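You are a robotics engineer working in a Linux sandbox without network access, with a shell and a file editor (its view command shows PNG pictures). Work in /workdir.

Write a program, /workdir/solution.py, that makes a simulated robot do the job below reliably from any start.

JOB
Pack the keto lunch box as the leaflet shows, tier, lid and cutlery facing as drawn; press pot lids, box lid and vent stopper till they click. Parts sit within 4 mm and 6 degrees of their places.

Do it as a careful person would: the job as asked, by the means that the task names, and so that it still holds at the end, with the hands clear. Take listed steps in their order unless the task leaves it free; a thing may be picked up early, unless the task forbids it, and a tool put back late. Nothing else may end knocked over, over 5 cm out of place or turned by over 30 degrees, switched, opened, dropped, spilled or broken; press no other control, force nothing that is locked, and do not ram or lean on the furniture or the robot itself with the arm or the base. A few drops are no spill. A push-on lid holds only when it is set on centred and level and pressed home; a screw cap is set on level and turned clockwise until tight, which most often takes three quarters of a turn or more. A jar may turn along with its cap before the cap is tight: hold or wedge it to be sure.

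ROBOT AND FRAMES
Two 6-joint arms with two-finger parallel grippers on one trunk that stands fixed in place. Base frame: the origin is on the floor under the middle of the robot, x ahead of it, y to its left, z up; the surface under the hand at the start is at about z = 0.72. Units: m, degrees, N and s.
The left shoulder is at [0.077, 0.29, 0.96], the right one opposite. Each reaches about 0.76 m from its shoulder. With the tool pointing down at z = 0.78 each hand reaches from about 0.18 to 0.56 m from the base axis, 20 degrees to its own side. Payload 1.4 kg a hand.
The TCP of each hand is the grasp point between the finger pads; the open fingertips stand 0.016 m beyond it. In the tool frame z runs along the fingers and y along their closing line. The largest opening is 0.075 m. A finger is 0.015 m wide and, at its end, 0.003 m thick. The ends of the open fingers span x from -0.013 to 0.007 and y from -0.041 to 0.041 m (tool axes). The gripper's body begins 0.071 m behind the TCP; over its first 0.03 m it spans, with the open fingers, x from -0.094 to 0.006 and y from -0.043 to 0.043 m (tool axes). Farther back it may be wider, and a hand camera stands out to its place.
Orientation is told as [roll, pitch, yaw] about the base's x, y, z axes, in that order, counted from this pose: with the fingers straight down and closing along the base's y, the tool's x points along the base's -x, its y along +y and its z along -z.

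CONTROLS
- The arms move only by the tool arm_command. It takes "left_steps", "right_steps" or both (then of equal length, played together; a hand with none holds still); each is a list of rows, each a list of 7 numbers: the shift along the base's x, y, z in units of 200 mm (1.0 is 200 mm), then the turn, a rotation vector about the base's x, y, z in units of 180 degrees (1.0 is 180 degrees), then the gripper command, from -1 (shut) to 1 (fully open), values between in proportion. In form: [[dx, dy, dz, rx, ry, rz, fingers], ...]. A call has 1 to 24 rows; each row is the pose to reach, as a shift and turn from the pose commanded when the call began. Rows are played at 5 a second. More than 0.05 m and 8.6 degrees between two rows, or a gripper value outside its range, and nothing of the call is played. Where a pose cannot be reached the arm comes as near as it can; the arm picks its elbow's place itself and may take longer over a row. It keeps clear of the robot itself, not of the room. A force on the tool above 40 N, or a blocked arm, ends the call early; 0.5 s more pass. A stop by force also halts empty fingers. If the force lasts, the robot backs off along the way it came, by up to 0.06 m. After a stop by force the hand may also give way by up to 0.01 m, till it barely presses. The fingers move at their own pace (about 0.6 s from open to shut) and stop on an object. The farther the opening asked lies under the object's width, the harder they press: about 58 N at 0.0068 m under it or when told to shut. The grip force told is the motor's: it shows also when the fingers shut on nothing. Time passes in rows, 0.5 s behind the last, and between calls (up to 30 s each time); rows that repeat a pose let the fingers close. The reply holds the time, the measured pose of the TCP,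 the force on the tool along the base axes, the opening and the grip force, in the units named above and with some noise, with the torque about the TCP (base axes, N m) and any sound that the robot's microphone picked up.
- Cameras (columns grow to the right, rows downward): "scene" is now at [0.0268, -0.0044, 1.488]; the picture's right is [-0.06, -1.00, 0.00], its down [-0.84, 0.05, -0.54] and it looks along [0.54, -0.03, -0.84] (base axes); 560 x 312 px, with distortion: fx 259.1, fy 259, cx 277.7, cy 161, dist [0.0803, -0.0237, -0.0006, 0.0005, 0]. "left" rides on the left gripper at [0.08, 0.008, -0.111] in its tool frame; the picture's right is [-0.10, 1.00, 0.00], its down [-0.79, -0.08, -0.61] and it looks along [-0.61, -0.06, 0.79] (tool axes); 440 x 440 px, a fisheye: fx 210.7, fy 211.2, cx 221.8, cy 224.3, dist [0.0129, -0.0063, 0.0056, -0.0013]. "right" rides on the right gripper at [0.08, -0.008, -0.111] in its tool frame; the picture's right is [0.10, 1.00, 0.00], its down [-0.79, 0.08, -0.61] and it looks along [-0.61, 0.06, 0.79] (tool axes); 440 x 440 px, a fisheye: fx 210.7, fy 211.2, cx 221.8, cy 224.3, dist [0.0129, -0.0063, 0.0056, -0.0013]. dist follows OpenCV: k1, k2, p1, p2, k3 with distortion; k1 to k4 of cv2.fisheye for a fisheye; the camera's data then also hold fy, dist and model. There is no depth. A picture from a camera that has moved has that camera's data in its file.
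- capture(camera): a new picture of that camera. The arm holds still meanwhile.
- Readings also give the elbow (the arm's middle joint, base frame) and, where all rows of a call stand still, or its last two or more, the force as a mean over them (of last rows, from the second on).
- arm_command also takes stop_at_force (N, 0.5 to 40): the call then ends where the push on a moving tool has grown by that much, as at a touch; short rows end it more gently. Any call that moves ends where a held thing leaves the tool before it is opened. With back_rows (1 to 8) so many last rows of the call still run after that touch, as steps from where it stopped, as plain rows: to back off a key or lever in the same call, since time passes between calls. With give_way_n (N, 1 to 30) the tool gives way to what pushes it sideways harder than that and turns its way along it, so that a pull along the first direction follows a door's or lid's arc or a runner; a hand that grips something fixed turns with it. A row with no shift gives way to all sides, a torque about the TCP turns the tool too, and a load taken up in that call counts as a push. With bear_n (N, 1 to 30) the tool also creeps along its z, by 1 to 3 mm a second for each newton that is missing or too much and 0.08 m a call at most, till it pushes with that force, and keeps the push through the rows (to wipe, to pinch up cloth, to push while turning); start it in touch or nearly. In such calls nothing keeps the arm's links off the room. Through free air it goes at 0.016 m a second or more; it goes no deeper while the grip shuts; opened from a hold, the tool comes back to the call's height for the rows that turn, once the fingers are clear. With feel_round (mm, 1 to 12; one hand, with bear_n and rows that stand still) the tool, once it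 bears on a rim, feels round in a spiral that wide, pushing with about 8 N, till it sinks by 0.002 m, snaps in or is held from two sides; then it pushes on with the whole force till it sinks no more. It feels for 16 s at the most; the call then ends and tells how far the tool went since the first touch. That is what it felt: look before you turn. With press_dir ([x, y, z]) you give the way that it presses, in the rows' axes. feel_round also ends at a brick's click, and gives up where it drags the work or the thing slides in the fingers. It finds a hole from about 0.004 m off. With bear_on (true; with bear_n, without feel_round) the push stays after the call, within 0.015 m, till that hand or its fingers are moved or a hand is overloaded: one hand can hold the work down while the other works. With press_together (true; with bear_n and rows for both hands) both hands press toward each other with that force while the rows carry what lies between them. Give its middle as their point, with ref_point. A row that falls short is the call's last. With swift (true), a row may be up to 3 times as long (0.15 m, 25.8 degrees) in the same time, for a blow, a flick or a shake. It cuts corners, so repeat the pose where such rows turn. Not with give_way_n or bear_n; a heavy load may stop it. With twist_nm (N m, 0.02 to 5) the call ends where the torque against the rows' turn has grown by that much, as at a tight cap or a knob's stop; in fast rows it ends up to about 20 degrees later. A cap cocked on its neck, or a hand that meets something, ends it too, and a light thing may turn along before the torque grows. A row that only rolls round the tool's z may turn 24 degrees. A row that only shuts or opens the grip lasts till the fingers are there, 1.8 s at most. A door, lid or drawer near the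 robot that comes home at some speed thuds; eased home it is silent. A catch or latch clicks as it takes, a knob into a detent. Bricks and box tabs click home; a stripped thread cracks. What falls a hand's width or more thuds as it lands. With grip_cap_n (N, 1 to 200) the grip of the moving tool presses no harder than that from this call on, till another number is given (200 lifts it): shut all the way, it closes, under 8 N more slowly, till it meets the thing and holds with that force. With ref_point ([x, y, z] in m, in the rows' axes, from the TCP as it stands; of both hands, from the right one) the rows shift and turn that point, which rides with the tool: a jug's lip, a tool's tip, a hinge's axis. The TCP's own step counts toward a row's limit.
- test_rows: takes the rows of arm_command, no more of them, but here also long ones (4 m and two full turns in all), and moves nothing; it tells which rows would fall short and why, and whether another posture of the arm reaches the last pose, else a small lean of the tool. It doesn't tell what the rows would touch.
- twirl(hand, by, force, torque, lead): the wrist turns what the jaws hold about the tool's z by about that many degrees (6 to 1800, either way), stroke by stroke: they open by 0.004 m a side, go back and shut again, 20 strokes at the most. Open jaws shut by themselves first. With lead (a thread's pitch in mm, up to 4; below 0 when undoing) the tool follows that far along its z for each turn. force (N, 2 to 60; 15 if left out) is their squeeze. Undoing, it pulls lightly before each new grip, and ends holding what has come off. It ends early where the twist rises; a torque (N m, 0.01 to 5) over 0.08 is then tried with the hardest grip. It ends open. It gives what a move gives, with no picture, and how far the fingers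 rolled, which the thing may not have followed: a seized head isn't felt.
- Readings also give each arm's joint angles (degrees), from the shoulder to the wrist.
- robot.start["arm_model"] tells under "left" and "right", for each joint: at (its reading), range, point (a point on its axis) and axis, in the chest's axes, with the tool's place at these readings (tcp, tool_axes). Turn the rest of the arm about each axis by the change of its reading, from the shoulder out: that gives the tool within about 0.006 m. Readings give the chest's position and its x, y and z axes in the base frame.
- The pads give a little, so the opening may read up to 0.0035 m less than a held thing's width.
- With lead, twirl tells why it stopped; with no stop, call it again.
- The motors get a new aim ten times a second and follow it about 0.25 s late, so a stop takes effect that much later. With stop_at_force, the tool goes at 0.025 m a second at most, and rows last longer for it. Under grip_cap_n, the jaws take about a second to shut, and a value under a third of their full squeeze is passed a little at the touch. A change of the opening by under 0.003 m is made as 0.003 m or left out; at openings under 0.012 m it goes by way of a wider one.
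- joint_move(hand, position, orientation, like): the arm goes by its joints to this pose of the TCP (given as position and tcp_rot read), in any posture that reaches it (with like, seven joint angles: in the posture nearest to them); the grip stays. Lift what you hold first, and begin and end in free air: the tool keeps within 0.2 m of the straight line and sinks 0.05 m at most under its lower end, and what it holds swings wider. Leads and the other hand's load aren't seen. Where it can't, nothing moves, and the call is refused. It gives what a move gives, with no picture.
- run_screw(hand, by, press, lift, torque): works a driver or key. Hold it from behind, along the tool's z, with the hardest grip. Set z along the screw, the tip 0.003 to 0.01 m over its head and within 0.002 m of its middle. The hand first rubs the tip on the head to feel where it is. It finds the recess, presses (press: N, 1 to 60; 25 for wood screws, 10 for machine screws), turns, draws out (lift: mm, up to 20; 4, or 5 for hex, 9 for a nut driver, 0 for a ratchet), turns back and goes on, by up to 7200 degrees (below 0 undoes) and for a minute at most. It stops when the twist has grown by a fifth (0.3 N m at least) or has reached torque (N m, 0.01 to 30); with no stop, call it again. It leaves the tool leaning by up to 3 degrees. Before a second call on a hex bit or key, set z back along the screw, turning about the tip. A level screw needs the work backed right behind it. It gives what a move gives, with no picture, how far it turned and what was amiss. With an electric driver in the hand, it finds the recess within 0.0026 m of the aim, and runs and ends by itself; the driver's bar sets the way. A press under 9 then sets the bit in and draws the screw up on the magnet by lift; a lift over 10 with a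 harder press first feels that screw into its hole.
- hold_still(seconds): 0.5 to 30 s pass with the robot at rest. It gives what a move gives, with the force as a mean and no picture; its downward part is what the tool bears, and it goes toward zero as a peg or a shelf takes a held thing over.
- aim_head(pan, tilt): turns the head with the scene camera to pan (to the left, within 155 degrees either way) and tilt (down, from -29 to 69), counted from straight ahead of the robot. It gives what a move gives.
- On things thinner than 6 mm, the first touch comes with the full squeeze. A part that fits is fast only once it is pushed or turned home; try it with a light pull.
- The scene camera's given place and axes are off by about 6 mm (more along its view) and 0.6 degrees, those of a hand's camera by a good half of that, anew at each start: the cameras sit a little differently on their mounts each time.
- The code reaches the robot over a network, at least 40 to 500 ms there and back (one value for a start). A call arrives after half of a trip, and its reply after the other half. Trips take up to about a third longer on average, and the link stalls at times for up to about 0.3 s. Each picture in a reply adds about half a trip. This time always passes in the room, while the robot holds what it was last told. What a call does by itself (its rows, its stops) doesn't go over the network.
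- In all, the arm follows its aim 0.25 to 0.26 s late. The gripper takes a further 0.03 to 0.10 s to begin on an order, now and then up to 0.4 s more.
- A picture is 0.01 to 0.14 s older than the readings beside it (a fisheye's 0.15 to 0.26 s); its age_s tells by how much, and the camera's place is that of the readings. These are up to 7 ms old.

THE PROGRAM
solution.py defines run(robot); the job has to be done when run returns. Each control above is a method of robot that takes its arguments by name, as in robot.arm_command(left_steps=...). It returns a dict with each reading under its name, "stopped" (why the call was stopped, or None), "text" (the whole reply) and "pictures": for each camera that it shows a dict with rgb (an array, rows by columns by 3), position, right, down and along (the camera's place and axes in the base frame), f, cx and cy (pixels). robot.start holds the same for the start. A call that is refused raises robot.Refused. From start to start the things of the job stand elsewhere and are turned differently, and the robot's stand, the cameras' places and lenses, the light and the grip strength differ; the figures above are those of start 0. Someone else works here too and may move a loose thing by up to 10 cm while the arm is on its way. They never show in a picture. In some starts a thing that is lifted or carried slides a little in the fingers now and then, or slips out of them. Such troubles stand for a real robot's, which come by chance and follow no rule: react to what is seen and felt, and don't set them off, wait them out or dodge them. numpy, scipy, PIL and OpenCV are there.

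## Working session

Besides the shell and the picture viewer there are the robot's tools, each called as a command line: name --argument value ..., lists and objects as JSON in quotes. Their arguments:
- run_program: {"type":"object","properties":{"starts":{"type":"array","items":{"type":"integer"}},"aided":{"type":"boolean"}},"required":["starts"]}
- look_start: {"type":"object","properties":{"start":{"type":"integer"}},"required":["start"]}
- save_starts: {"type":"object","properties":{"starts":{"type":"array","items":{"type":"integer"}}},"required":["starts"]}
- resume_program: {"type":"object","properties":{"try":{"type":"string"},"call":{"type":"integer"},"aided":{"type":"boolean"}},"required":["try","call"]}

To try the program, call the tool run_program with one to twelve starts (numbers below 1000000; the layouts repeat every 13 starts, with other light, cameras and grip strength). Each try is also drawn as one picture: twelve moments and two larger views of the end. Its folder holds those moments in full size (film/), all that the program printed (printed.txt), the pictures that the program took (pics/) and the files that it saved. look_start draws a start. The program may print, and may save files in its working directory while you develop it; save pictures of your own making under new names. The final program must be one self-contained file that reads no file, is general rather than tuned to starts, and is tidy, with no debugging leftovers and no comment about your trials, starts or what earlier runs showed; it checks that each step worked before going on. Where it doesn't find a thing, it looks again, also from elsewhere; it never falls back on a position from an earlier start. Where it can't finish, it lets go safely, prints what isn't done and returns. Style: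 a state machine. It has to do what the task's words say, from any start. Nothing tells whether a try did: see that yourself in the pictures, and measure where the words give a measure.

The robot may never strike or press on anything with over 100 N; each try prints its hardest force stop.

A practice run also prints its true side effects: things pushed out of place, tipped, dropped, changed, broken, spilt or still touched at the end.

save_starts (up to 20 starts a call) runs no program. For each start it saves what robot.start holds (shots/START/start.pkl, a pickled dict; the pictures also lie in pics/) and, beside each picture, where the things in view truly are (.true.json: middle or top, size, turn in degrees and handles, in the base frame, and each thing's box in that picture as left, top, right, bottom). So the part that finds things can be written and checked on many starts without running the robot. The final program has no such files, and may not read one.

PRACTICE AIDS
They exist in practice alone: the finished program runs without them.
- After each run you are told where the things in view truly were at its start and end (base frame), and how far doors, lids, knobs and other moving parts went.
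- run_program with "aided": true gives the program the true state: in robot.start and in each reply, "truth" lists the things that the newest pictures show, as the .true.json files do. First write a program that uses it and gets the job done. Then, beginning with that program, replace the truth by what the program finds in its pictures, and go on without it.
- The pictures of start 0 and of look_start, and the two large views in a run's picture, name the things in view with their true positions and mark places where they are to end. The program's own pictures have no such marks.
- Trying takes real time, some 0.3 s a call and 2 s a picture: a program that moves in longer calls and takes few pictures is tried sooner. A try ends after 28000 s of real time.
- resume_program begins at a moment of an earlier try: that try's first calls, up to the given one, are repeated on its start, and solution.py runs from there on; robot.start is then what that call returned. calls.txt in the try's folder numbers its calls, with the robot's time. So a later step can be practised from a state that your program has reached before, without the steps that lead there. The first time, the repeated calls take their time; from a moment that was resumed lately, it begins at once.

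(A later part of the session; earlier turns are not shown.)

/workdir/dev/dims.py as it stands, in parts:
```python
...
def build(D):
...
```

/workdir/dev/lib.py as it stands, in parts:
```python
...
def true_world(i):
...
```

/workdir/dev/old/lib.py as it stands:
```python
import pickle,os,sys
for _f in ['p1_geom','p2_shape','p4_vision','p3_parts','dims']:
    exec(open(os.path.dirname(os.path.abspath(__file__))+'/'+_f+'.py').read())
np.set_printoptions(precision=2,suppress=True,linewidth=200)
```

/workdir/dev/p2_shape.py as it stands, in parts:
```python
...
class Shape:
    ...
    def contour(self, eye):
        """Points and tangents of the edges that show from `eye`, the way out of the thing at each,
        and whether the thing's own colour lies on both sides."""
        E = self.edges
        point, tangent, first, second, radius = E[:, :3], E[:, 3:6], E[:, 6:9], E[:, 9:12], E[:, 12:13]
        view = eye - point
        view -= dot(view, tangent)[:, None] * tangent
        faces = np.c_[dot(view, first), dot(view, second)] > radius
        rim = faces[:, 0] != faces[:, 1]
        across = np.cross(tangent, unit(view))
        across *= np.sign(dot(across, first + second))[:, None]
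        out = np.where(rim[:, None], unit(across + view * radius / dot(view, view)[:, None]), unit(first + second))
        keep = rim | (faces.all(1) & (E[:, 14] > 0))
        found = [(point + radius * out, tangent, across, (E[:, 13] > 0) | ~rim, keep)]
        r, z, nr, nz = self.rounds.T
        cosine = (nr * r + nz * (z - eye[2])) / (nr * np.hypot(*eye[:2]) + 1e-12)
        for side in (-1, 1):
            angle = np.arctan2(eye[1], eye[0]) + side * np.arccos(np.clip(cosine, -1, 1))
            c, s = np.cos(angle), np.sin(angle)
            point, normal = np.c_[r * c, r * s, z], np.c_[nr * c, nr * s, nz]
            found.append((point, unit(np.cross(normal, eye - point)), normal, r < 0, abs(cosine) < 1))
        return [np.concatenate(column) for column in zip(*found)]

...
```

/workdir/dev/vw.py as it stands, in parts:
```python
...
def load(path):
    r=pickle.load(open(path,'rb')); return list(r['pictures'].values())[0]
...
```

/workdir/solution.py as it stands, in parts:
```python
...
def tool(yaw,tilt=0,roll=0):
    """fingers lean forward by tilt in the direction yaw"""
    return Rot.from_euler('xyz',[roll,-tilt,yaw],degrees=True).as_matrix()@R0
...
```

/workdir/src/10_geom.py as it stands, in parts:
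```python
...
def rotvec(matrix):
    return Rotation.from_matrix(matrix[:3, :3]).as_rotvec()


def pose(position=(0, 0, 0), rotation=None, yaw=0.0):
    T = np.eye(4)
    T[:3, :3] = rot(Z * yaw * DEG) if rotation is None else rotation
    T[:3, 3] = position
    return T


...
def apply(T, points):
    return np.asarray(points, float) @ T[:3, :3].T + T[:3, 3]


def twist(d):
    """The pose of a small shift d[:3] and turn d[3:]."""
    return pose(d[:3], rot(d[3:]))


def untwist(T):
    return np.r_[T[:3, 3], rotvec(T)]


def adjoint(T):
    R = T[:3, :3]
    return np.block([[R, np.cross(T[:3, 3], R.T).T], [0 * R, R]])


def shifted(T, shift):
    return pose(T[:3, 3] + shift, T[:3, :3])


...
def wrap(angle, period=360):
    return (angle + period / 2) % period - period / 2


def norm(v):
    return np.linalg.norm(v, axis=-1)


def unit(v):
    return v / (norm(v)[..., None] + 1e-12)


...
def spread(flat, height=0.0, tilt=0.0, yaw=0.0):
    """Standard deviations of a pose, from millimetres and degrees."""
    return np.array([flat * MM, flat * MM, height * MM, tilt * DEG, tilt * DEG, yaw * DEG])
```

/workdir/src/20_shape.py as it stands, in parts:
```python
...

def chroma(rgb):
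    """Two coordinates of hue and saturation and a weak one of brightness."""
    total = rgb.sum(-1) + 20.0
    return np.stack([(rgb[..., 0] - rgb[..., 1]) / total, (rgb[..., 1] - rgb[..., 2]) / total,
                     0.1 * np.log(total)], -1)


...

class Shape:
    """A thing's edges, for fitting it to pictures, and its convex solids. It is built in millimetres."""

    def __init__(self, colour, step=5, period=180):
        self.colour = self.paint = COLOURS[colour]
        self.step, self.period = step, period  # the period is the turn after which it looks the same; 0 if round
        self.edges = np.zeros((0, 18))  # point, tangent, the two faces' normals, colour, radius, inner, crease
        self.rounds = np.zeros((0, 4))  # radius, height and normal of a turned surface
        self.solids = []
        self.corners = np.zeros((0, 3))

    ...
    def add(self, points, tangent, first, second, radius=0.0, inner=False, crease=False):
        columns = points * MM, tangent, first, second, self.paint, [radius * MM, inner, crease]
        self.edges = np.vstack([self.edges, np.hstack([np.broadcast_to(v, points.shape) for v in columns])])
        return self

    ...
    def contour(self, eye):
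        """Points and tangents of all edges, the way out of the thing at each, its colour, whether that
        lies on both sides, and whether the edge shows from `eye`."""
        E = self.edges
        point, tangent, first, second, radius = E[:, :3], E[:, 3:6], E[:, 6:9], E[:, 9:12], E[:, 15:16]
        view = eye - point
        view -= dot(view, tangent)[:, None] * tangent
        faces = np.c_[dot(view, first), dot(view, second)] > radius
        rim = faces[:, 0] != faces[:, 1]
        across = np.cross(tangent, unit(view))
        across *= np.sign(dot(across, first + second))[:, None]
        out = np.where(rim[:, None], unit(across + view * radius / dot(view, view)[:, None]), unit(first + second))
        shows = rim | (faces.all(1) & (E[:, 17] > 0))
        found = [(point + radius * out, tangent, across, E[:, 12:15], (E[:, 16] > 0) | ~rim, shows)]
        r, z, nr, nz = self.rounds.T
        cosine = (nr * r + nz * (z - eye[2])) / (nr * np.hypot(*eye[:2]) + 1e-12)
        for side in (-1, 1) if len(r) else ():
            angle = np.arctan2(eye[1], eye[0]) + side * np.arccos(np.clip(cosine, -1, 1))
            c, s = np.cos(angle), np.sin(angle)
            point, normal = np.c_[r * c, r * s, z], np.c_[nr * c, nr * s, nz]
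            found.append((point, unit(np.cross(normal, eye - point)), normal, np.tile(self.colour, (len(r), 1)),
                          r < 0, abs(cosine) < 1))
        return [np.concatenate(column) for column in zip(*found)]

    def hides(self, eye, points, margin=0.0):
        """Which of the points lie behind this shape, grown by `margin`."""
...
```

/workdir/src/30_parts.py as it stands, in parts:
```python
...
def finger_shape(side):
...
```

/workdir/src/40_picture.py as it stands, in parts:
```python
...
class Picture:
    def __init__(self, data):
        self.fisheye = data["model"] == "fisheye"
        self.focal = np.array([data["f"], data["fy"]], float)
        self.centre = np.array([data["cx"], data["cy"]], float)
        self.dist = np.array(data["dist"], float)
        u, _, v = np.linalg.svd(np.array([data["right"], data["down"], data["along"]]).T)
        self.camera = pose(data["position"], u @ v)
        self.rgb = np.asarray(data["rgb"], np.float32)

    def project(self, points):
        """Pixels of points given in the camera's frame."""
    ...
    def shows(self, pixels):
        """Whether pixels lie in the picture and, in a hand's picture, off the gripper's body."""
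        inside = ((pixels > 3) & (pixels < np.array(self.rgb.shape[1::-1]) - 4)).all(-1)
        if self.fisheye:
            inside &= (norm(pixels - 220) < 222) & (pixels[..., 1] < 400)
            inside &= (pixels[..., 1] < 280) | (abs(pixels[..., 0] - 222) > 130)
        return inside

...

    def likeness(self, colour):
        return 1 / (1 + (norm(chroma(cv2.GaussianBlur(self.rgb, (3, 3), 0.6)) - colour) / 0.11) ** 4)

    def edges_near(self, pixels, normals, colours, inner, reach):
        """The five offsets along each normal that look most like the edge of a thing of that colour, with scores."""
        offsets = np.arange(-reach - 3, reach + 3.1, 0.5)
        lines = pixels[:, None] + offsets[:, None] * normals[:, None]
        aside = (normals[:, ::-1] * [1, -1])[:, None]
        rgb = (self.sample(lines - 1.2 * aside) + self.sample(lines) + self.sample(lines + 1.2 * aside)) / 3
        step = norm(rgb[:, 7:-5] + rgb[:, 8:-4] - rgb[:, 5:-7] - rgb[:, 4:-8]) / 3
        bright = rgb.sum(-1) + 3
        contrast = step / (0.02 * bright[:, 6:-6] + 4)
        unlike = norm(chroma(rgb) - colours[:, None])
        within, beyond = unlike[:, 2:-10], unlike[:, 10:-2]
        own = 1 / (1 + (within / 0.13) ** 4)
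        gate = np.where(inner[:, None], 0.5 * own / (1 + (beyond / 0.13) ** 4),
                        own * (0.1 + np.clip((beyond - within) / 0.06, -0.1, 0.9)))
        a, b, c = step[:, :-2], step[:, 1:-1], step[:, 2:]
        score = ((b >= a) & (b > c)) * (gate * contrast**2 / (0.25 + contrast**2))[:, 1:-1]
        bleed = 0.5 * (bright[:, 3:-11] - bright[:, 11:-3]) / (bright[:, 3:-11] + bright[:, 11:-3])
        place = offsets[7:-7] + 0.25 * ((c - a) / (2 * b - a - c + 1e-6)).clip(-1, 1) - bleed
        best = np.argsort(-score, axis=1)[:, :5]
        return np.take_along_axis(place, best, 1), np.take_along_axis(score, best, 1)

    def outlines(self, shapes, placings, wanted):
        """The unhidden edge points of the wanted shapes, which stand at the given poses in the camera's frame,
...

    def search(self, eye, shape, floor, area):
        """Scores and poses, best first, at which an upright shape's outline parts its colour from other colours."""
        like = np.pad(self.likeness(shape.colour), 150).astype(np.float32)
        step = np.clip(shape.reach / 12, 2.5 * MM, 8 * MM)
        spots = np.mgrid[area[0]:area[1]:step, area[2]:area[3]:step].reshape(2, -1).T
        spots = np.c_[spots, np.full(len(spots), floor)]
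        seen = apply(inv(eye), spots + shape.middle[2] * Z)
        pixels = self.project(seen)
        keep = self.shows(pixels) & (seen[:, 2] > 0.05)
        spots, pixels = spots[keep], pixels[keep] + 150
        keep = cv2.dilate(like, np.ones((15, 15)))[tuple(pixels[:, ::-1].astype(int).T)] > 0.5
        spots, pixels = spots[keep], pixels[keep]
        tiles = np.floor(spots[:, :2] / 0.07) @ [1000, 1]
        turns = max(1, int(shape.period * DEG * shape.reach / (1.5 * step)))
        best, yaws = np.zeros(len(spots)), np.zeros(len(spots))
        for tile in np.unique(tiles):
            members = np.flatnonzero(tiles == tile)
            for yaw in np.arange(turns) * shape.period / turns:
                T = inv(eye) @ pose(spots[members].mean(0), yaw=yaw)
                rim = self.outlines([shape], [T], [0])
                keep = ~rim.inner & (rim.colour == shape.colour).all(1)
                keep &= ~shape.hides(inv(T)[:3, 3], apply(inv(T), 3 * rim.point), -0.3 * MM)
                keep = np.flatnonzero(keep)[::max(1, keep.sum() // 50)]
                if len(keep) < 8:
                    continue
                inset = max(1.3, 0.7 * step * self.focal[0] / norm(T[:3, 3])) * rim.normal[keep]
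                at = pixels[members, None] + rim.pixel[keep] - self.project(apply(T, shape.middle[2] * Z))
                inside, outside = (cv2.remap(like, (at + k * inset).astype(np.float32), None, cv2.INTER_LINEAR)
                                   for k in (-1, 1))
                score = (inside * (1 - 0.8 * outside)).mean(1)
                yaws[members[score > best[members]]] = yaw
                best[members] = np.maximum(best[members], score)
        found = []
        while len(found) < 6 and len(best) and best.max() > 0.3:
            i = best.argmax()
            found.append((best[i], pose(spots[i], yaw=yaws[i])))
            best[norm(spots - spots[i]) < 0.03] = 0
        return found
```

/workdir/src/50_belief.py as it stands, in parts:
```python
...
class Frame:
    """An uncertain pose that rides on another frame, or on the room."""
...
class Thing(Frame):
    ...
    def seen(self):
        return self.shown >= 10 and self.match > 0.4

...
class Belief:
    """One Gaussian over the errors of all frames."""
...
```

View /workdir/v/a.png

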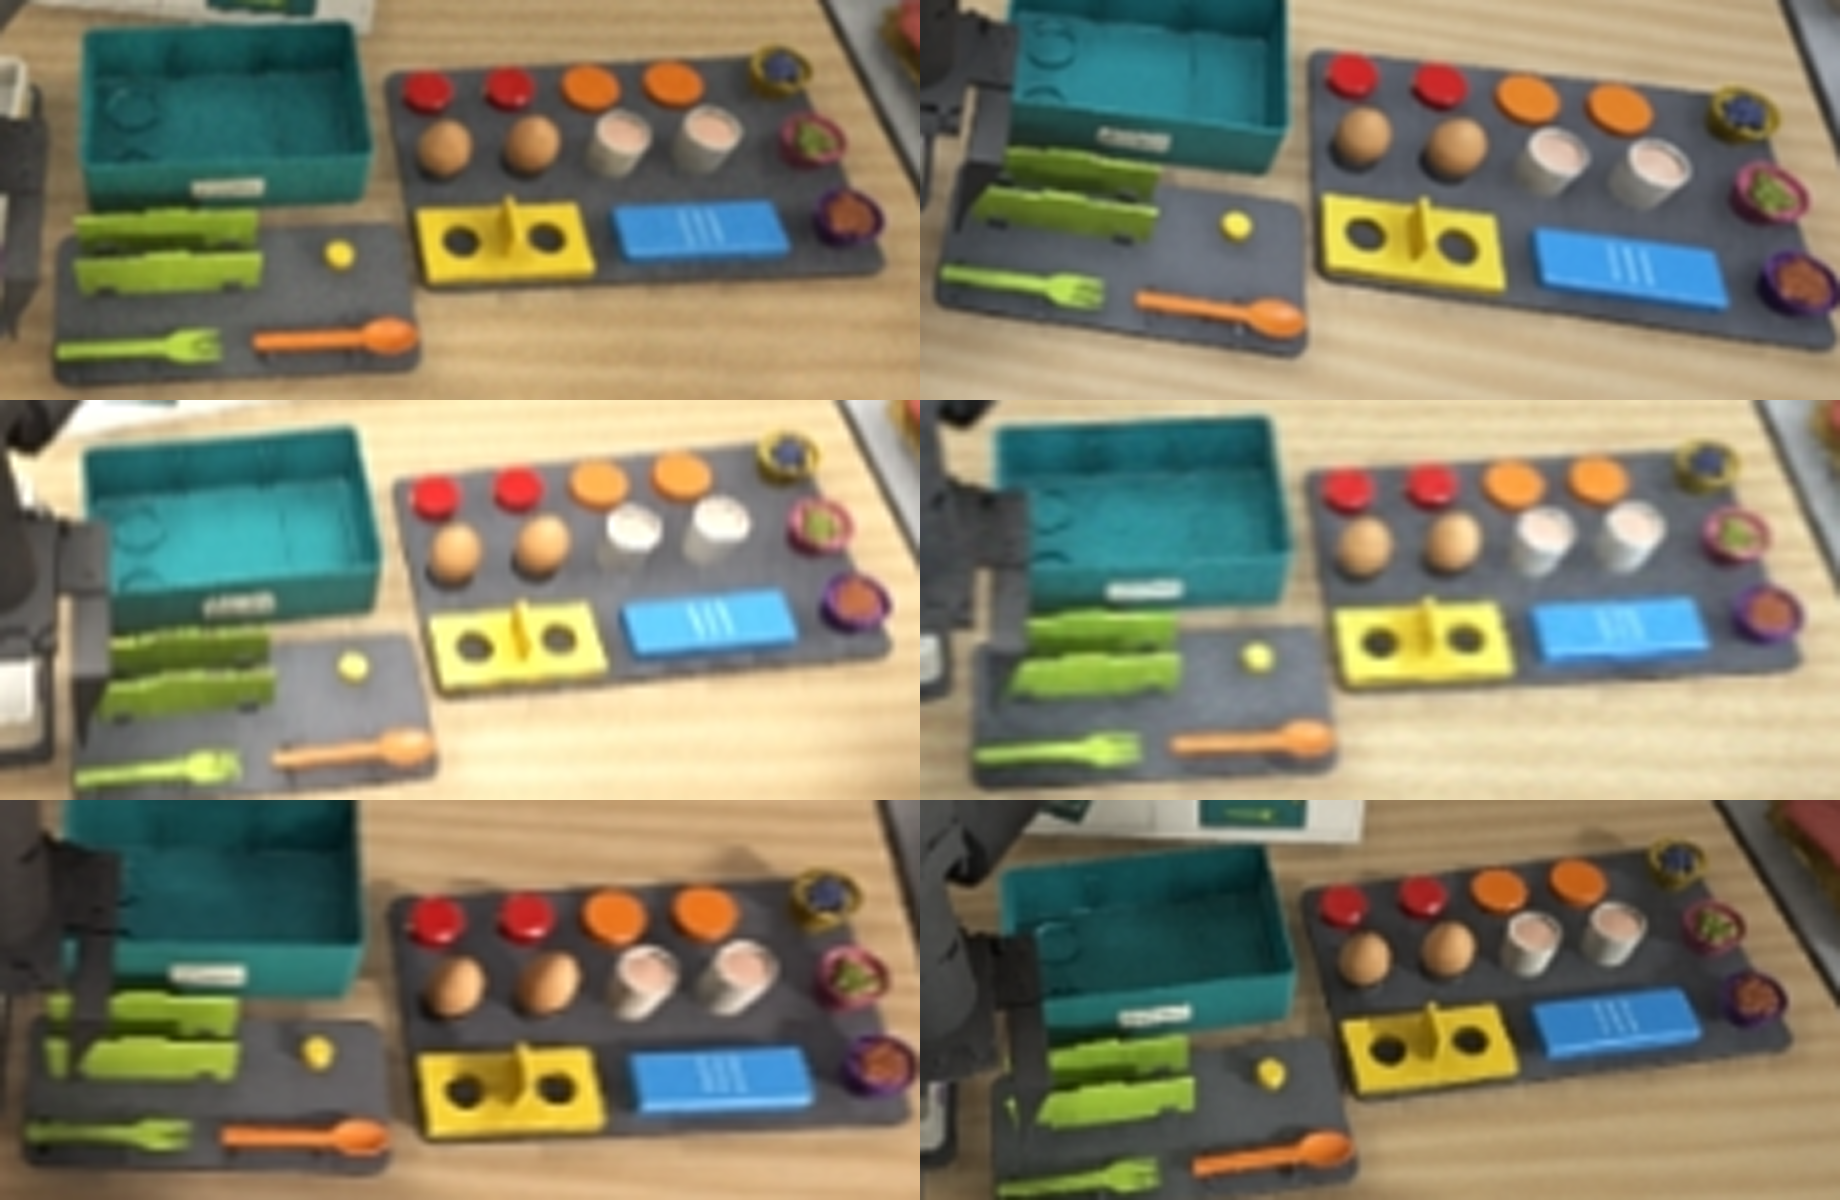

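```bash
cd /workdir/src; python3 - <<'E'
import re
s=open('20_shape.py').read()
a=s.index('def chroma'); b=s.index('class Shape')
s=s[:a]+'''COLOURS = dict(  # hue, saturation and its spread, brightness beside that of the table
    teal=(179, 0.60, 0.13, 0.60), yellow=(53, 0.66, 0.12, 1.25), lime=(73, 0.57, 0.10, 0.90),
    orange=(26, 0.66, 0.08, 1.25), red=(0, 0.74, 0.08, 1.00), blue=(205, 0.54, 0.10, 1.20),
    egg=(28, 0.47, 0.05, 0.95), wood=(37, 0.34, 0.05, 0.95), white=(32, 0.11, 0.06, 1.10),
    grey=(0, 0.00, 0.06, 0.52), black=(0, 0.00, 0.06, 0.30), purple=(295, 0.45, 0.13, 0.48),
    pink=(349, 0.50, 0.09, 0.75), ochre=(47, 0.62, 0.14, 0.62))
COLOURS = {name: np.array([np.cos(hue * DEG), np.sin(hue * DEG), saturation, width, np.log(180 * brightness)])
           for name, (hue, saturation, width, brightness) in COLOURS.items()}


def shades(rgb):
    """Two coordinates of hue and saturation, and the logarithm of the brightness."""
    r, g, b = np.moveaxis(rgb, -1, 0)
    top = rgb.max(-1) + 8
    return (r - (g + b) / 2) / top, 0.866 * (g - b) / top, np.log(top)


def unlikeness(shade, colour):
    """By how many spreads the shades differ from a colour."""
    (a, b, light), (cos, sin, saturation, width, usual) = shade, np.moveaxis(colour, -1, 0)
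    return np.sqrt(((a * cos + b * sin - saturation) / width) ** 2 + ((b * cos - a * sin) / 0.06) ** 2
                   + ((light - usual) / 0.3) ** 2)


'''+s[b:]
s=s.replace("np.zeros((0, 18))  # point, tangent, the two faces' normals, colour, radius, inner, crease","np.zeros((0, 20))  # point, tangent, the two faces' normals, radius, inner, crease, colour")
s=s.replace("""        columns = points * MM, tangent, first, second, self.paint, [radius * MM, inner, crease]
        self.edges = np.vstack([self.edges, np.hstack([np.broadcast_to(v, points.shape) for v in columns])])
""","""        columns = points * MM, tangent, first, second, [radius * MM, inner, crease], self.paint
        self.edges = np.vstack([self.edges, np.hstack([v + np.zeros((len(points), 1)) for v in columns])])
""")
s=s.replace("E[:, 15:16]","E[:, 12:13]").replace("(E[:, 17] > 0)","(E[:, 14] > 0)").replace("E[:, 12:15], (E[:, 16] > 0)","E[:, 15:], (E[:, 13] > 0)")
open('20_shape.py','w').write(s)
s=open('40_picture.py').read()
s=s.replace('''        return 1 / (1 + (norm(chroma(cv2.GaussianBlur(self.rgb, (3, 3), 0.6)) - colour) / 0.11) ** 4)
''','''        """For each pixel, how likely it has this colour rather than another."""
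        shade = shades(cv2.GaussianBlur(self.rgb, (3, 3), 0.5))
        odds = [(1 + unlikeness(shade, c) ** 2 / 8) ** -4 for c in [colour, *COLOURS.values()]]
        return (odds[0] / (sum(odds[1:]) + 0.01)).astype(np.float32)

    def table_light(self):
        """How bright the table is, beside its usual brightness."""
        a, b, light = shades(self.rgb)
        return np.exp(np.median(light[unlikeness((a, b, COLOURS["wood"][4]), COLOURS["wood"]) < 1.5])) / 180
''')
s=s.replace("def __init__(self, data):","def __init__(self, data, light=1.0):").replace('np.asarray(data["rgb"], np.float32)','np.asarray(data["rgb"], np.float32) / np.float32(light)')
s=s.replace('''        unlike = norm(chroma(rgb) - colours[:, None])
''','''        unlike = unlikeness(shades(rgb), colours[:, None])
''').replace("(within / 0.13)","(within / 3)").replace("(beyond / 0.13)","(beyond / 3)").replace("(beyond - within) / 0.06","(beyond - within) / 1.5")
s=s.replace("like = np.pad(self.likeness(shape.colour), 150).astype(np.float32)","like = self.likeness(shape.colour)")
s=s.replace('''        spots, pixels = spots[keep], pixels[keep] + 150
        keep = cv2.dilate(like, np.ones((15, 15)))[tuple(pixels[:, ::-1].astype(int).T)] > 0.5
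        spots, pixels = spots[keep], pixels[keep]
        tiles = np.floor(spots[:, :2] / 0.07) @ [1000, 1]
''','''        spots, pixels, seen = spots[keep], pixels[keep], seen[keep]
        width = np.median(shape.high - shape.low) * self.focal[0] / np.median(norm(seen))
        keep = cv2.blur(like, (int(width) + 2,) * 2)[tuple(pixels[:, ::-1].astype(int).T)] > 0.1 + 3 * shape.reach
        spots, pixels = spots[keep], pixels[keep]
        tiles = np.floor(spots[:, :2] / 0.08) @ [1000, 1]
''').replace("score = (inside * (1 - 0.8 * outside)).mean(1)","score = (inside * (1 - outside)).mean(1)")
s=s.replace("shape.period * DEG * shape.reach / (1.5 * step)","shape.period * DEG * shape.reach / (2 * step)").replace("2.5 * MM, 8 * MM)","2.5 * MM, 10 * MM)").replace("best.max() > 0.3","best.max() > 0.2")
open('40_picture.py','w').write(s)
E
cd ../dev; cat > t1.py <<'E'
from lib import *
R={}
for run in range(13):
  st=pickle.load(open(f'../shots/{run}/start.pkl','rb')); O=true_world(run)
  for cam in ['scene']:
    d=st['pictures'][cam]; pic=Picture(d,Picture(d).table_light())
    for n,s in SHAPES.items():
        if 'tray' in n: continue
        t=time.time(); f=pic.search(pic.camera,s,.72 if n=='box' else .728,(.23,.74,-.64,.6)); t=time.time()-t
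        tr=[T for m,T in O if m==n]
        good=[max([a for a,U in f if norm(U[:2,3]-T[:2,3])<.025]+[0]) for T in tr]; bad=max([a for a,U in f if all(norm(U[:2,3]-T[:2,3])>.06 for T in tr)]+[0])
        R.setdefault((n,cam),[]).append((min(good),bad,t))
for k,v in R.items(): v=np.array(v); print(k,'good',(v[:,0]*100).round().astype(int),'bad',(v[:,1]*100).round().astype(int),'%.1fs'%v[:,2].mean())
E
python3 t1.py
```

```text
('box', 'scene') good [60 68 52 43 80 47 42 54 43 53 69 52 56] bad [35 39 33 40  0 37 34 39 39 39 39 34 43] 0.8s
('tier', 'scene') good [0 0 0 0 0 0 0 0 0 0 0 0 0] bad [36 30 35 39 34 38 38 37 35 33 40 33 34] 0.7s
('lid', 'scene') good [52 60 42 55 50 47  0 62 59 58 56 37 59] bad [49 47 56 55 49 50 41 50 44 47 51 59 48] 0.5s
('cradle', 'scene') good [63 59 64 27 64 54 65 44 60 57 71 68 62] bad [25  0 25  0 29  0  0  0  0  0  0  0  0] 0.2s
('ice pack', 'scene') good [85 81 74 82 81 81 80 75 79 79 64 85 56] bad [ 0  0 39  0  0 46 33  0 45  0  0  0 54] 0.2s
('pot', 'scene') good [55 61 53 55 53 61 52 55 57 52 63 65  0] bad [49 45 59 54 53 57 46 51 46 52 44 45 47] 0.2s
('pot lid', 'scene') good [85 83 79  0 79 40 71 77 86 87 67 85 75] bad [31 34 29  0 31  0 32 28 35  0 29 34 28] 0.1s
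('cheese', 'scene') good [68 71 72 69 59 58 75 77 79 82 58 67 63] bad [0 0 0 0 0 0 0 0 0 0 0 0 0] 0.1s
('egg', 'scene') good [59 43 25 27 27  0 44 50 45 42  0 39 32] bad [32  0 25 63 28 48 40 34 40 34 34  0 32] 0.1s
('almond cup', 'scene') good [43 44 56 44 49 45 46 45 45 44 44 46 40] bad [0 0 0 0 0 0 0 0 0 0 0 0 0] 0.1s
('olive cup', 'scene') good [52 48 65  0 59  0 42 53 48 47  0 44  0] bad [36 34 27 41 57 54  0 40 43 43 59 45 50] 0.1s
('blueberry cup', 'scene') good [59 52 53 41 58  0 41 54 42 52  0 50 56] bad [39 48 33 27 34 24 46 42 49 42 28 49 38] 0.1s
('stopper', 'scene') good [77 76 69  0 77  0 62 53 71  0 73 79 70] bad [53 62 52 38 50 48 61 59 61 53 48 57 50] 0.1s
('divider', 'scene') good [53 53 39 36 49 35 25 51 44 31 48 34 50] bad [34 34  0  0 29  0 30  0 31  0  0 41  0] 0.2s
('fork', 'scene') good [58 55 62 52 63 61 34 56 59 49 57 59 58] bad [39 40 44 45 39 45 35 41 41 40 41 40 36] 0.5s
('spoon', 'scene') good [60 68 29  0 43  0 39  0 57  0  0 69  0] bad [28 30 30  0 26 32 32 31 34 31 36 33 26] 0.4s
```

```bash
cd /workdir/src; python3 - <<'E'
s=open('40_picture.py').read()
a=s.index('    def likeness'); b=s.index('    def table_light')
s=s[:a]+s[b:]
a=s.index('    def search')
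s=s[:a]+'''    def search(self, eye, shape, floor, area):
        """Scores and poses, best first, at which an upright shape's outline parts its colour from other colours."""
        step = np.clip(shape.reach / 12, 2.5 * MM, 10 * MM)
        spots = np.mgrid[area[0]:area[1]:step, area[2]:area[3]:step].reshape(2, -1).T
        spots = np.c_[spots, np.full(len(spots), floor)]
        seen = apply(inv(eye), spots + shape.middle[2] * Z)
        pixels = self.project(seen)
        keep = self.shows(pixels) & (seen[:, 2] > 0.05)
        if not keep.any():
            return []
        spots, pixels, seen = spots[keep], pixels[keep], seen[keep]
        tone = tones(cv2.GaussianBlur(self.rgb, (3, 3), 0.5), shape.colour).astype(np.float32)
        width = np.median(shape.high - shape.low) * self.focal[0] / np.median(norm(seen))
        cover = cv2.blur((norm(tone) < 3.5).astype(np.float32), (int(width) + 2,) * 2)
        keep = cover[tuple(pixels[:, ::-1].astype(int).T)] > 0.1 + 3 * shape.reach
        spots, pixels = spots[keep], pixels[keep]
        tiles = np.floor(spots[:, :2] / 0.08) @ [1000, 1]
        turns = max(1, int(shape.period * DEG * shape.reach / (2 * step)))
        best, yaws = np.zeros(len(spots)), np.zeros(len(spots))
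        for tile in np.unique(tiles):
            members = np.flatnonzero(tiles == tile)
            for yaw in np.arange(turns) * shape.period / turns:
                T = inv(eye) @ pose(spots[members].mean(0), yaw=yaw)
                rim = self.outlines([shape], [T], [0])
                keep = ~rim.inner & (rim.colour == shape.colour).all(1)
                keep &= ~shape.hides(inv(T)[:3, 3], apply(inv(T), 3 * rim.point), -0.3 * MM)
                keep = np.flatnonzero(keep)[::max(1, keep.sum() // 40)]
                if len(keep) < 8:
                    continue
                inset = max(1.4, 0.7 * step * self.focal[0] / norm(T[:3, 3])) * rim.normal[keep]
                at = pixels[members, None] + rim.pixel[keep] - self.project(apply(T, shape.middle[2] * Z))
                inside, outside = (cv2.remap(tone, (at + k * inset).astype(np.float32), None, cv2.INTER_LINEAR)
                                   for k in (-1, 1.3))
                own = np.median(inside, 1)[:, None]
                parted = np.clip((norm(outside - own) - norm(inside - own)) / 2, -0.3, 1) * (norm(inside) < 4.5)
                score = parted.mean(1) / (1 + (norm(own[:, 0]) / 5) ** 2)
                yaws[members[score > best[members]]] = yaw
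                best[members] = np.maximum(best[members], score)
        found = []
        while len(found) < 8 and len(best) and best.max() > 0.2:
            i = best.argmax()
            found.append((best[i], pose(spots[i], yaw=yaws[i])))
            best[norm(spots - spots[i]) < 0.03] = 0
        return found
'''
s=s.replace('''        a, b, light = shades(self.rgb)
        return np.exp(np.median(light[unlikeness((a, b, COLOURS["wood"][4]), COLOURS["wood"]) < 1.5])) / 180
''','''        return np.median(self.rgb.max(-1)[norm(tones(self.rgb, COLOURS["wood"])[..., :2]) < 1.5]) / 175
''').replace("unlikeness(shades(rgb), colours[:, None])","norm(tones(rgb, colours[:, None]))")
open('40_picture.py','w').write(s)
s=open('20_shape.py').read()
a=s.index('def shades'); b=s.index('class Shape')
s=s[:a]+'''def tones(rgb, colour):
    """By how many spreads pixels differ from a colour in saturation, hue and brightness."""
    (r, g, b), (cos, sin, saturation, width, usual) = np.moveaxis(rgb, -1, 0), np.moveaxis(colour, -1, 0)
    top = rgb.max(-1) + 8
    u, v = (r - (g + b) / 2) / top, 0.866 * (g - b) / top
    return np.stack([(u * cos + v * sin - saturation) / width, (v * cos - u * sin) / 0.06,
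                     (np.log(top) - usual) / 0.3], -1)


'''+s[b:]
open('20_shape.py','w').write(s)
E
cd ../dev; python3 t1.py
```

```text
('box', 'scene') good [62 78 53 38 82 46  0 46 40 52 77 50 63] bad [38 44 31 38 35 38 31 37 23 40 38 41 39] 0.9s
('tier', 'scene') good [32 38  0  0  0  0  0  0  0 52  0  0 44] bad [46 42 50 53 43 45 41 38 44 45 45 41 47] 3.4s
('lid', 'scene') good [60 61  0 59 52 52  0 66 67 66 79  0 68] bad [87 68 74 83 59 63 52 76 78 79 65 75 60] 0.6s
('cradle', 'scene') good [97 94 97 66 97 86 96 79 93 91 94 98 91] bad [44 35 33 30 31 26 40 37 53 70 50 44 33] 1.6s
('ice pack', 'scene') good [92 89 98 91 98 97 94 84 88 91 97 93 74] bad [ 0  0 70  0  0 73 38  0 21  0 78  0 73] 0.2s
('pot', 'scene') good [84 87 85  0 76 85 77 72 88 79 91 94 94] bad [68 62 76 79 68 84 68 74 66 81 71 70 62] 0.6s
('pot lid', 'scene') good [ 99  99  99  85  99  91  98  98  99 100  96  99  98] bad [71 71 57 58 55 29 73 69 76 58 26 72 54] 0.1s
('cheese', 'scene') good [96 95 97 94 94 91 96 97 99 99 91 95 94] bad [0 0 0 0 0 0 0 0 0 0 0 0 0] 0.1s
('egg', 'scene') good [98 96 86 89 88 80 97 97 95 96 68 92 91] bad [67 68 81 98 74 93 85 79 74 71 83 67 81] 0.2s
('almond cup', 'scene') good [27 28 58 41 41 48 23  0  0 22  0 31 42] bad [42 48 52 42 36 41 48 40 56 50 40 51 46] 0.1s
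('olive cup', 'scene') good [82 71 80 67 81 62 68 78 62 73 67 67 71] bad [84 85 94 89 91 87 81 81 87 81 92 87 88] 0.1s
('blueberry cup', 'scene') good [75 69 75 48 78 59 52 59 60 57 69 67 76] bad [75 75 74 75 75 72 72 73 70 70 71 76 77] 0.5s
('stopper', 'scene') good [98 97 95 78 98 80 94 92 96 81 92 97 96] bad [78 82 79 80 78 80 84 78 84 83 77 83 82] 0.3s
('divider', 'scene') good [54 64 36 38 47 44 33 48 53 55 54 42 90] bad [42 38 24 49 29 55 48 29 42 43 34 41 42] 0.3s
('fork', 'scene') good [92 82 87 79 91 83 73 89 81 83 77 90 86] bad [81 81 82 76 71 74 58 72 73 78 76 82 65] 0.9s
('spoon', 'scene') good [95 95 80  0 92 66 89 84 92 42 83 95 90] bad [56 54 47 48 52 54 63 53 63 61 60 60 51] 0.8s
```

```bash
cd /workdir/src; cat > 60_arm.py <<'E'
# ---------------------------------------------------------------- arms

def hand_points(opening):
    """Points on the fingers, and on the gripper's body and camera, in the tool's frame."""
    fingers = []
    for z in np.arange(16, -71, -3.0):
        thick, far = np.interp(-z, [-16, 13, 50], [2.5, 7, 22.5]), np.interp(-z, [-16, -8, 70], [-7, -9, -82])
        fingers += [(x, side * (opening / MM / 2 + y), z) for x in np.linspace(far, 7, 4) for side in (-1, 1)
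                    for y in (0, thick)]
    body = [(x, y, z) for x in range(-94, 7, 10) for y in range(-50, 51, 10) for z in (-71, -100)]
    body += [(x, y, z) for x in (58, 80, 102) for y in (-28, -14, 0, 14, 28) for z in (-92, -115, -140)]
    return np.array(fingers) * MM, np.array(body) * MM


class Stopped(Exception):
    """A move ended early."""


class Arm(Frame):
    """An arm whose pose is the true one of its tool: the readings, corrected by what the pictures have shown."""
    STAND, OFFSET, LASH, SAG, WOBBLE = (slice(6 * i, 6 * i + 6) for i in range(5))
    WOBBLES = np.array([0.12, 0.06, 0.06, 0.08, 0.1, 0.1]) * DEG
    FRICTION = np.array([1.0, -1.4, -1.2, 1.1, -1.0, 1.0]) * DEG

    def __init__(self, belief, robot, side):
        sigmas = np.r_[spread(4, 4, 0.8, 0.1), np.array([0.7, 1, 1, 1.2, 1.8, 1.5]) * DEG,
                       np.array([0.15, 0.04, 0.04, 0.04, 0.1, 0.05]) * DEG,
                       np.array([0, 0.1, 0.1, 0.3, 0.3, 0.1]) * DEG, self.WOBBLES]
        super().__init__(belief, None, np.eye(4), sigmas)
        self.robot, self.side, self.errors = robot, side, np.zeros(30)
        start, model = robot.start, robot.start["arm_model"][side]
        chest = pose(start["chest position"], np.transpose(start["chest axes"]))
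        self.real = norm(np.array(model["axis"])) > 0.5
        self.axes = unit(np.array(model["axis"])[self.real]) @ chest[:3, :3].T
        self.pivots = apply(chest, model["point"])[self.real]
        self.rest = np.radians(model["at"])[self.real]
        self.limits = np.radians(model["range"])[self.real] + np.array([3, -3]) * DEG
        self.limits[2, 0] = 10 * DEG
        self.rest_pose = chest @ pose(model["tcp"], Rotation.from_matrix(np.transpose(model["tool_axes"])).as_matrix())
        self.joints = self.wanted = self.rest
        self.bias = np.zeros(6)  # how far a command has to lie from where the tool is to come to rest
        self.opening, self.held = 0.075, None
        self.mount = inv(self.read_pose(start)) @ Picture(start["pictures"][side]).camera
        self.camera = Frame(belief, self, self.mount, spread(3.5, 3.5, 0.3, 0.3))
        self.fingers = [Thing(belief, "finger", finger_shape(sign)) for sign in (-1, 1)]
        self.note(start)
        self.aim, self.wanted = self.read_pose(start), self.joints

    def forward(self, joints):
        """The tool's pose at these joint angles, and the joints' twists."""
        T, twists = np.eye(4), np.zeros((6, 6))
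        for j, (axis, pivot) in enumerate(zip(self.axes, self.pivots)):
            twists[:3, j], twists[3:, j] = apply(T, pivot), T[:3, :3] @ axis
            R = rot(axis * (joints[j] - self.rest[j]))
            T = T @ pose(pivot - R @ pivot, R)
        twists[:3] = np.cross(twists[:3].T, twists[3:].T).T
        return T @ self.rest_pose, twists

    def inverse(self, goal, joints):
        """The joint angles near the given ones that come nearest to a pose, and how far they fall short."""
        scale = np.array([1, 1, 1, 0.4, 0.4, 0.4])
        for _ in range(25):
            T, twists = self.forward(joints)
            miss = scale * np.r_[goal[:3, 3] - T[:3, 3], rotvec(goal @ inv(T))]
            J = scale[:, None] * (adjoint(pose(-T[:3, 3])) @ twists)
            step = J.T @ np.linalg.solve(J @ J.T + (1e-6 + 0.02 * norm(miss)) * np.eye(6), miss)
            before, joints = joints, np.clip(joints + step / max(1, abs(step).max() / 0.5), *self.limits.T)
            if abs(joints - before).max() < 1e-4:
                break
        return joints, norm(miss)

    def posture(self, goal):
        """Joint angles for a true pose of the tool, or None where it is out of reach."""
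        way = goal[:3, 3] - 0.19 * goal[:3, 2] - self.pivots[0]
        heading = np.arctan2(way[1], way[0])
        roll = wrap(heading / DEG - np.arctan2(-goal[0, 1], goal[1, 1]) / DEG) * DEG
        joints, miss = self.solve(goal, np.clip([heading, 0.5, 1.4, 1.0, 1.57, roll], *self.limits.T))
        return joints if miss < 0.3 * MM else None

    def solve(self, goal, joints):
        offset = self.errors[self.OFFSET] + self.errors[self.WOBBLE]
        joints, miss = self.inverse(inv(self.stand()) @ goal, joints + offset)
        return joints - offset - self.errors[self.SAG] * self.torques(joints), miss

    def torques(self, joints):
        T, twists = self.forward(joints)
        return twists.T @ np.r_[-12 * Z, np.cross(apply(T, [-0.03, 0, -0.13]), -12 * Z)]

    def stand(self):
        return pose(self.pivots[0]) @ twist(self.errors[self.STAND]) @ pose(-self.pivots[0])

    def correct(self, step):
        self.errors = self.errors + step
        self.factors = np.array([np.ones(6), np.tanh((self.wanted - self.joints) / 0.003),
                                 self.torques(self.joints), np.ones(6)])
        T, self.twists = self.forward(self.joints + (self.errors[6:].reshape(4, 6) * self.factors).sum(0))
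        self.local = self.stand() @ T

    def jacobian(self):
        J = np.zeros((6, len(self.belief.cov)))
        J[:, self.index] = np.hstack([adjoint(pose(self.pivots[0]))] + [self.twists * f for f in self.factors])
        return J

    def read_pose(self, reply):
        turn = Rotation.from_euler("xyz", reply[self.side + "_tcp_rot"], degrees=True).as_matrix()
        return pose(reply[self.side + "_position"], turn @ tool(0))

    def note(self, reply):
        """Takes in the readings of a reply."""
        self.reply, self.width = reply, reply[self.side + "_gripper_width"]
        for finger, sign in zip(self.fingers, (-1, 1)):
            finger.put(self, pose(sign * self.width / 2 * Y), np.zeros(6))
        self.arrive(self.read_pose(reply), np.radians(reply[self.side + "_joint angles"])[self.real])

    def arrive(self, read, near):
        before, (self.joints, _) = self.joints, self.inverse(read, near)
        keep = np.exp(-np.sqrt(abs(self.joints - before).max() / (15 * DEG)))
        wobble = np.arange(self.index.start, self.index.stop)[self.WOBBLE]
        self.belief.cov[wobble] *= keep
        self.belief.cov[:, wobble] *= keep
        self.belief.cov[wobble, wobble] += (1 - keep**2) * self.WOBBLES**2
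        self.errors[self.WOBBLE] *= keep
        self.correct(0)

    def play(self, path, **options):
        """Commands the joint angles of a path, one row each."""
        for first in range(0, len(path), 24):
            aims = [self.forward(joints)[0] for joints in path[first:first + 24]]
            aims = [pose(T[:3, 3] + self.bias[:3], rot(self.bias[3:]) @ T[:3, :3]) for T in aims]
            rows = [[*(T[:3, 3] - self.aim[:3, 3]) / 0.2, *rotvec(T @ inv(self.aim)) / np.pi,
                     np.clip(self.opening / 0.0375 - 1, -1, 1)] for T in aims]
            reply = self.robot.arm_command(**{self.side + "_steps": np.array(rows).tolist()}, **options)
            self.aim, self.wanted = aims[-1], path[first + len(aims) - 1]
            self.note(reply)
            if reply["stopped"] or "out of reach" in reply["text"]:
                self.aim, self.wanted, self.bias = self.read_pose(reply), self.joints, np.zeros(6)
                raise Stopped(reply["stopped"] or "out of reach")

    def route(self, start, end, pace=0.035):
        """Joint angles that lead the tool from one posture to another, round the shoulder and without tipping it."""
        A, B = self.forward(start)[0], self.forward(end)[0]
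        a, b = A[:3, 3] - self.pivots[0], B[:3, 3] - self.pivots[0]
        swing = wrap(np.arctan2(b[1], b[0]) - np.arctan2(a[1], a[0]), 2 * np.pi)
        turn, rough = B[:3, :3] @ A[:3, :3].T, (end - start) @ [1, 0, 0, 0, 0, -1]
        yaw = rough + wrap(np.arctan2(turn[1, 0] - turn[0, 1], turn[0, 0] + turn[1, 1]) - rough, 2 * np.pi)
        tip = rotvec(rot(-yaw * Z) @ turn)
        length = max(norm(b - a) / pace, (abs(yaw) + norm(tip)) / (3.2 * pace))
        count, path = int(1.25 * length) + 1, [start]
        for t in np.arange(1, count) / count:
            t -= np.sin(2 * np.pi * t) / 30
            position = self.pivots[0] + rot(t * swing * Z) @ (a + t * (rot(-swing * Z) @ b - a))
            path.append(self.inverse(pose(position, rot(t * yaw * Z) @ rot(t * tip) @ A[:3, :3]), path[-1])[0])
        return self.bridged(path + [end])

    def bridged(self, path):
        """The path behind its first posture, with rows put in where a step is too long for one."""
        rows = []
        for start, end in zip(path, path[1:]):
            step = untwist(inv(self.forward(start)[0]) @ self.forward(end)[0])
            count = int(max(norm(step[:3]) / 0.04, norm(step[3:]) / 0.125)) + 1
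            rows += [start + (end - start) * (i + 1) / count for i in range(count)]
        return rows

    def move(self, *goals, pace=0.035, **options):
        """Goes through true poses of the tool, as near as the arm reaches."""
        path = [self.wanted]
        for goal in goals:
            end = self.posture(goal)
            path += self.route(path[-1], self.solve(goal, path[-1])[0] if end is None else end, pace)
        self.play(path[1:] + path[-1:], **options)

    def shaken(self, path, amounts):
        """The path with a tremor laid over it, which frees the joints from their friction."""
        return [joints + (-1) ** i * amount * self.FRICTION for i, (joints, amount) in enumerate(zip(path, amounts))]

    def miss(self, goal):
        return np.r_[goal[:3, 3] - self.position, rotvec(goal @ inv(self.pose))]
E
cat > ../dev/build.sh <<'E'
#!/bin/bash
# build.sh [extra dev files]
cd /workdir
for f in src/[0-9]*.py; do cat $f; echo; echo; done > /tmp/sol.py
for f in "$@"; do cat dev/$f; echo; done >> /tmp/sol.py
python3 - <<'P'
s=open('/tmp/sol.py').read().rstrip()+'\n'
compile(s,'s','exec'); open('/workdir/solution.py','w').write(s)
P
E
chmod +x ../dev/build.sh; cd ../dev; cat > ex_geo.py <<'E'
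import pickle
NAMES={'upper tier':'tier','dip pot':'pot','hard boiled egg':'egg','waxed cheese round':'cheese','lunch fork':'fork','lunch spoon':'spoon','egg cradle':'cradle'}
def run(robot):
    B=Belief(); arms={h:Arm(B,robot,h) for h in ('left','right')}; shots=[]; rng=np.random.default_rng(2)
    O=[(NAMES.get(t['name'],t['name']),pose([*t['centre'][:2],t['foot_top_z'][0]],yaw=t['yaw'])) for t in robot.start['truth']]
    Tt=dict(O)['tier']; Tl=Tt@pose([0,.1886,0]); Tb=pose([.6053,-.0498,.72],yaw=-90); O+=[('box',Tb),('lid',Tl@pose([0,0,.02]))]
    def shot(cam,tag,a):
        r=robot.capture(camera=cam); shots.append(dict(tag=tag,cam=cam,pic=r['pictures'][cam],read={k:v for k,v in a.reply.items() if k not in('text','truth','pictures')},wanted=a.wanted))
    L,R=arms['left'],arms['right']
    L.move(pose([.25,.47,.98],tool(0))); R.move(pose([.25,-.5,.98],tool(0))); shot('scene','scene',L)
    pts=np.vstack(hand_points(.075))
    def tour(a,target,n,tag,dist,leans=(0,45)):
        k=0
        for it in range(3000):
            Rr=tool(rng.uniform(-110,110),rng.uniform(*leans)); p=target()
            ray=unit(np.array([rng.uniform(-.3,.3),rng.uniform(-.6,-.15),1])); T=pose([0,0,0],Rr)
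            T=shifted(T,p-apply(T@a.mount,ray*rng.uniform(*dist)))
            P=apply(T,pts)
            if P[:,2].min()<.745 or P[:,0].max()>.74 or min(SHAPES[m].gap(apply(inv(U),P)) for m,U in O)<.014: continue
            if a.posture(T) is None: continue
            z=max(.88,T[2,3]); cur=a.forward(a.wanted)[0]
            a.move(shifted(cur,Z*max(0,.88-cur[2,3])),shifted(T,Z*(z-T[2,3])),T); shot(a.side,tag,a); k+=1
            if k==n: break
        print(tag,k)
    U=rng.uniform
    for y in (-.48,-.3,-.1): R.move(pose([.5,y,.93],tool(np.degrees(np.arctan2(y+.3,.44)),5))); shot('right','survey',R)
    tour(R,lambda:apply(Tb,[U(-.03,.11),U(0,.07),.02]),8,'box',(.1,.19),(20,60))
    tour(R,lambda:np.array([.388,U(-.18,-.08),.739]),6,'spoon',(.07,.15),(0,55))
    tour(R,lambda:np.array([.4645,-.14,.735]),3,'stopper',(.07,.13),(30,65))
    tour(R,lambda:np.array([.475,U(-.3,-.26),.745]),3,'cradle',(.09,.15),(10,55))
    R.move(shifted(R.pose,Z*.12),pose([.25,-.5,.98],tool(0)))
    for y in (.4,.2): L.move(pose([.5,y,.95],tool(np.degrees(np.arctan2(y-.3,.44)),5))); shot('left','survey',L)
    tour(L,lambda:apply(Tl,[U(-.1,.11),U(-.05,.05),.012]),18,'lid',(.07,.15),(0,60))
    tour(L,lambda:apply(Tt,[U(-.08,.08),0,.01]),6,'tier',(.1,.17))
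    tour(L,lambda:apply(Tb,[U(-.1,0),U(0,.07),.02]),8,'box',(.1,.19),(20,60))
    tour(L,lambda:np.array([.388,U(-.02,.08),.739]),6,'fork',(.07,.15),(0,55))
    L.move(shifted(L.pose,Z*.12),pose([.35,.3,.95],tool(0)))
    # dither trials
    R.move(pose([.31,-.37,.82],tool(0,10))); log=[]
    for A,n in [(1.0,8),(0.7,8),(1.0,14),(0.7,14),(0.5,14),(1.0,22),(0.7,22)]:
        E=[]
        for k in range(8):
            T=pose(np.array([.31,-.37,.8])+U(-.01,.01,3),tool(U(-3,3),10)); q=R.posture(T); q0=R.wanted
            path=[q0+(q-q0)*min(1,(i+1)/3) for i in range(n+1)]
            R.play(R.shaken(path,np.r_[np.linspace(A,.15,n),0])); E.append(np.r_[R.miss(T)[:3]*1e3,(q-R.joints)/DEG])
        E=np.array(E); print(A,n,'mean',E.mean(0).round(2),'sd',E.std(0).round(2))
    pickle.dump((robot.start,shots),open('shots.pkl','wb'))
E
./build.sh ex_geo.py; cat > t3.py <<'E'
from lib import *
st=pickle.load(open('../shots/0/start.pkl','rb'))
class Rb: start=st
B=Belief(); a=Arm(B,Rb,'right'); print(a.pose,a.joints/DEG)
t=time.time()
for p,R in [([.31,-.37,.8],tool(0,10)),([.31,-.37,.8],tool(90,0)),([.31,-.37,.8],tool(-90,10)),([.635,-.56,.75],tool(-24,35)),([.635,-.56,.75],tool(-24,20)),([.28,-.37,.78],tool(0,30))]:
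    q=a.posture(pose(p,R)); print(None if q is None else q/DEG)
print(time.time()-t); t=time.time(); r=a.route(a.joints,a.posture(pose([.31,-.2,.8],tool(90,0)))); print(len(r),time.time()-t)
T,tw=a.forward(a.posture(pose([.31,-.37,.8],tool(0,10)))); J=adjoint(pose(-T[:3,3]))@tw; print(J*1e3*DEG, J@a.FRICTION*1e3)
E
python3 t3.py
```

```text
[[-1.    0.    0.    0.3 ]
 [ 0.    1.   -0.02 -0.55]
 [-0.   -0.02 -1.    0.95]
 [ 0.    0.    0.    1.  ]] [-40.91  24.22  81.3   73.74  90.55 -40.72]
[-14.83  12.66 134.45  23.21  87.46 -14.62]
[ -5.95  11.58 137.14  31.27  90.   -95.95]
[-18.67  12.24 134.71  29.82  99.47  71.06]
[-24.36  79.57  32.3   33.13  89.79  -0.3 ]
None
[-21.81  -0.43 161.66  -9.43  79.3  -19.11]
0.0415647029876709
18 0.056035757064819336
[[  1.22  -2.7   -7.04  -4.12  -0.75  -0.  ]
 [  4.37   0.71   1.87   1.09  -2.81   0.77]
 [  0.    -4.18  -3.17   0.03   0.06  -0.  ]
 [  0.     4.47   4.47   4.47 -16.63   3.03]
 [  0.    16.87  16.87  16.87   4.4    0.  ]
 [ 17.45   0.    -0.    -0.    -2.93 -17.19]] [  9.67   5.9    9.63  12.96 -29.71   3.2 ]
```

```bash
cd /workdir; sed -i 's/np.array(\[1.0, -1.4, -1.2, 1.1, -1.0, 1.0\])/np.array([0.9, 1.3, -1.25, 1.25, 1.15, 1.0])/' src/60_arm.py; dev/build.sh ex_geo.py
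```

```text
(no output)
```

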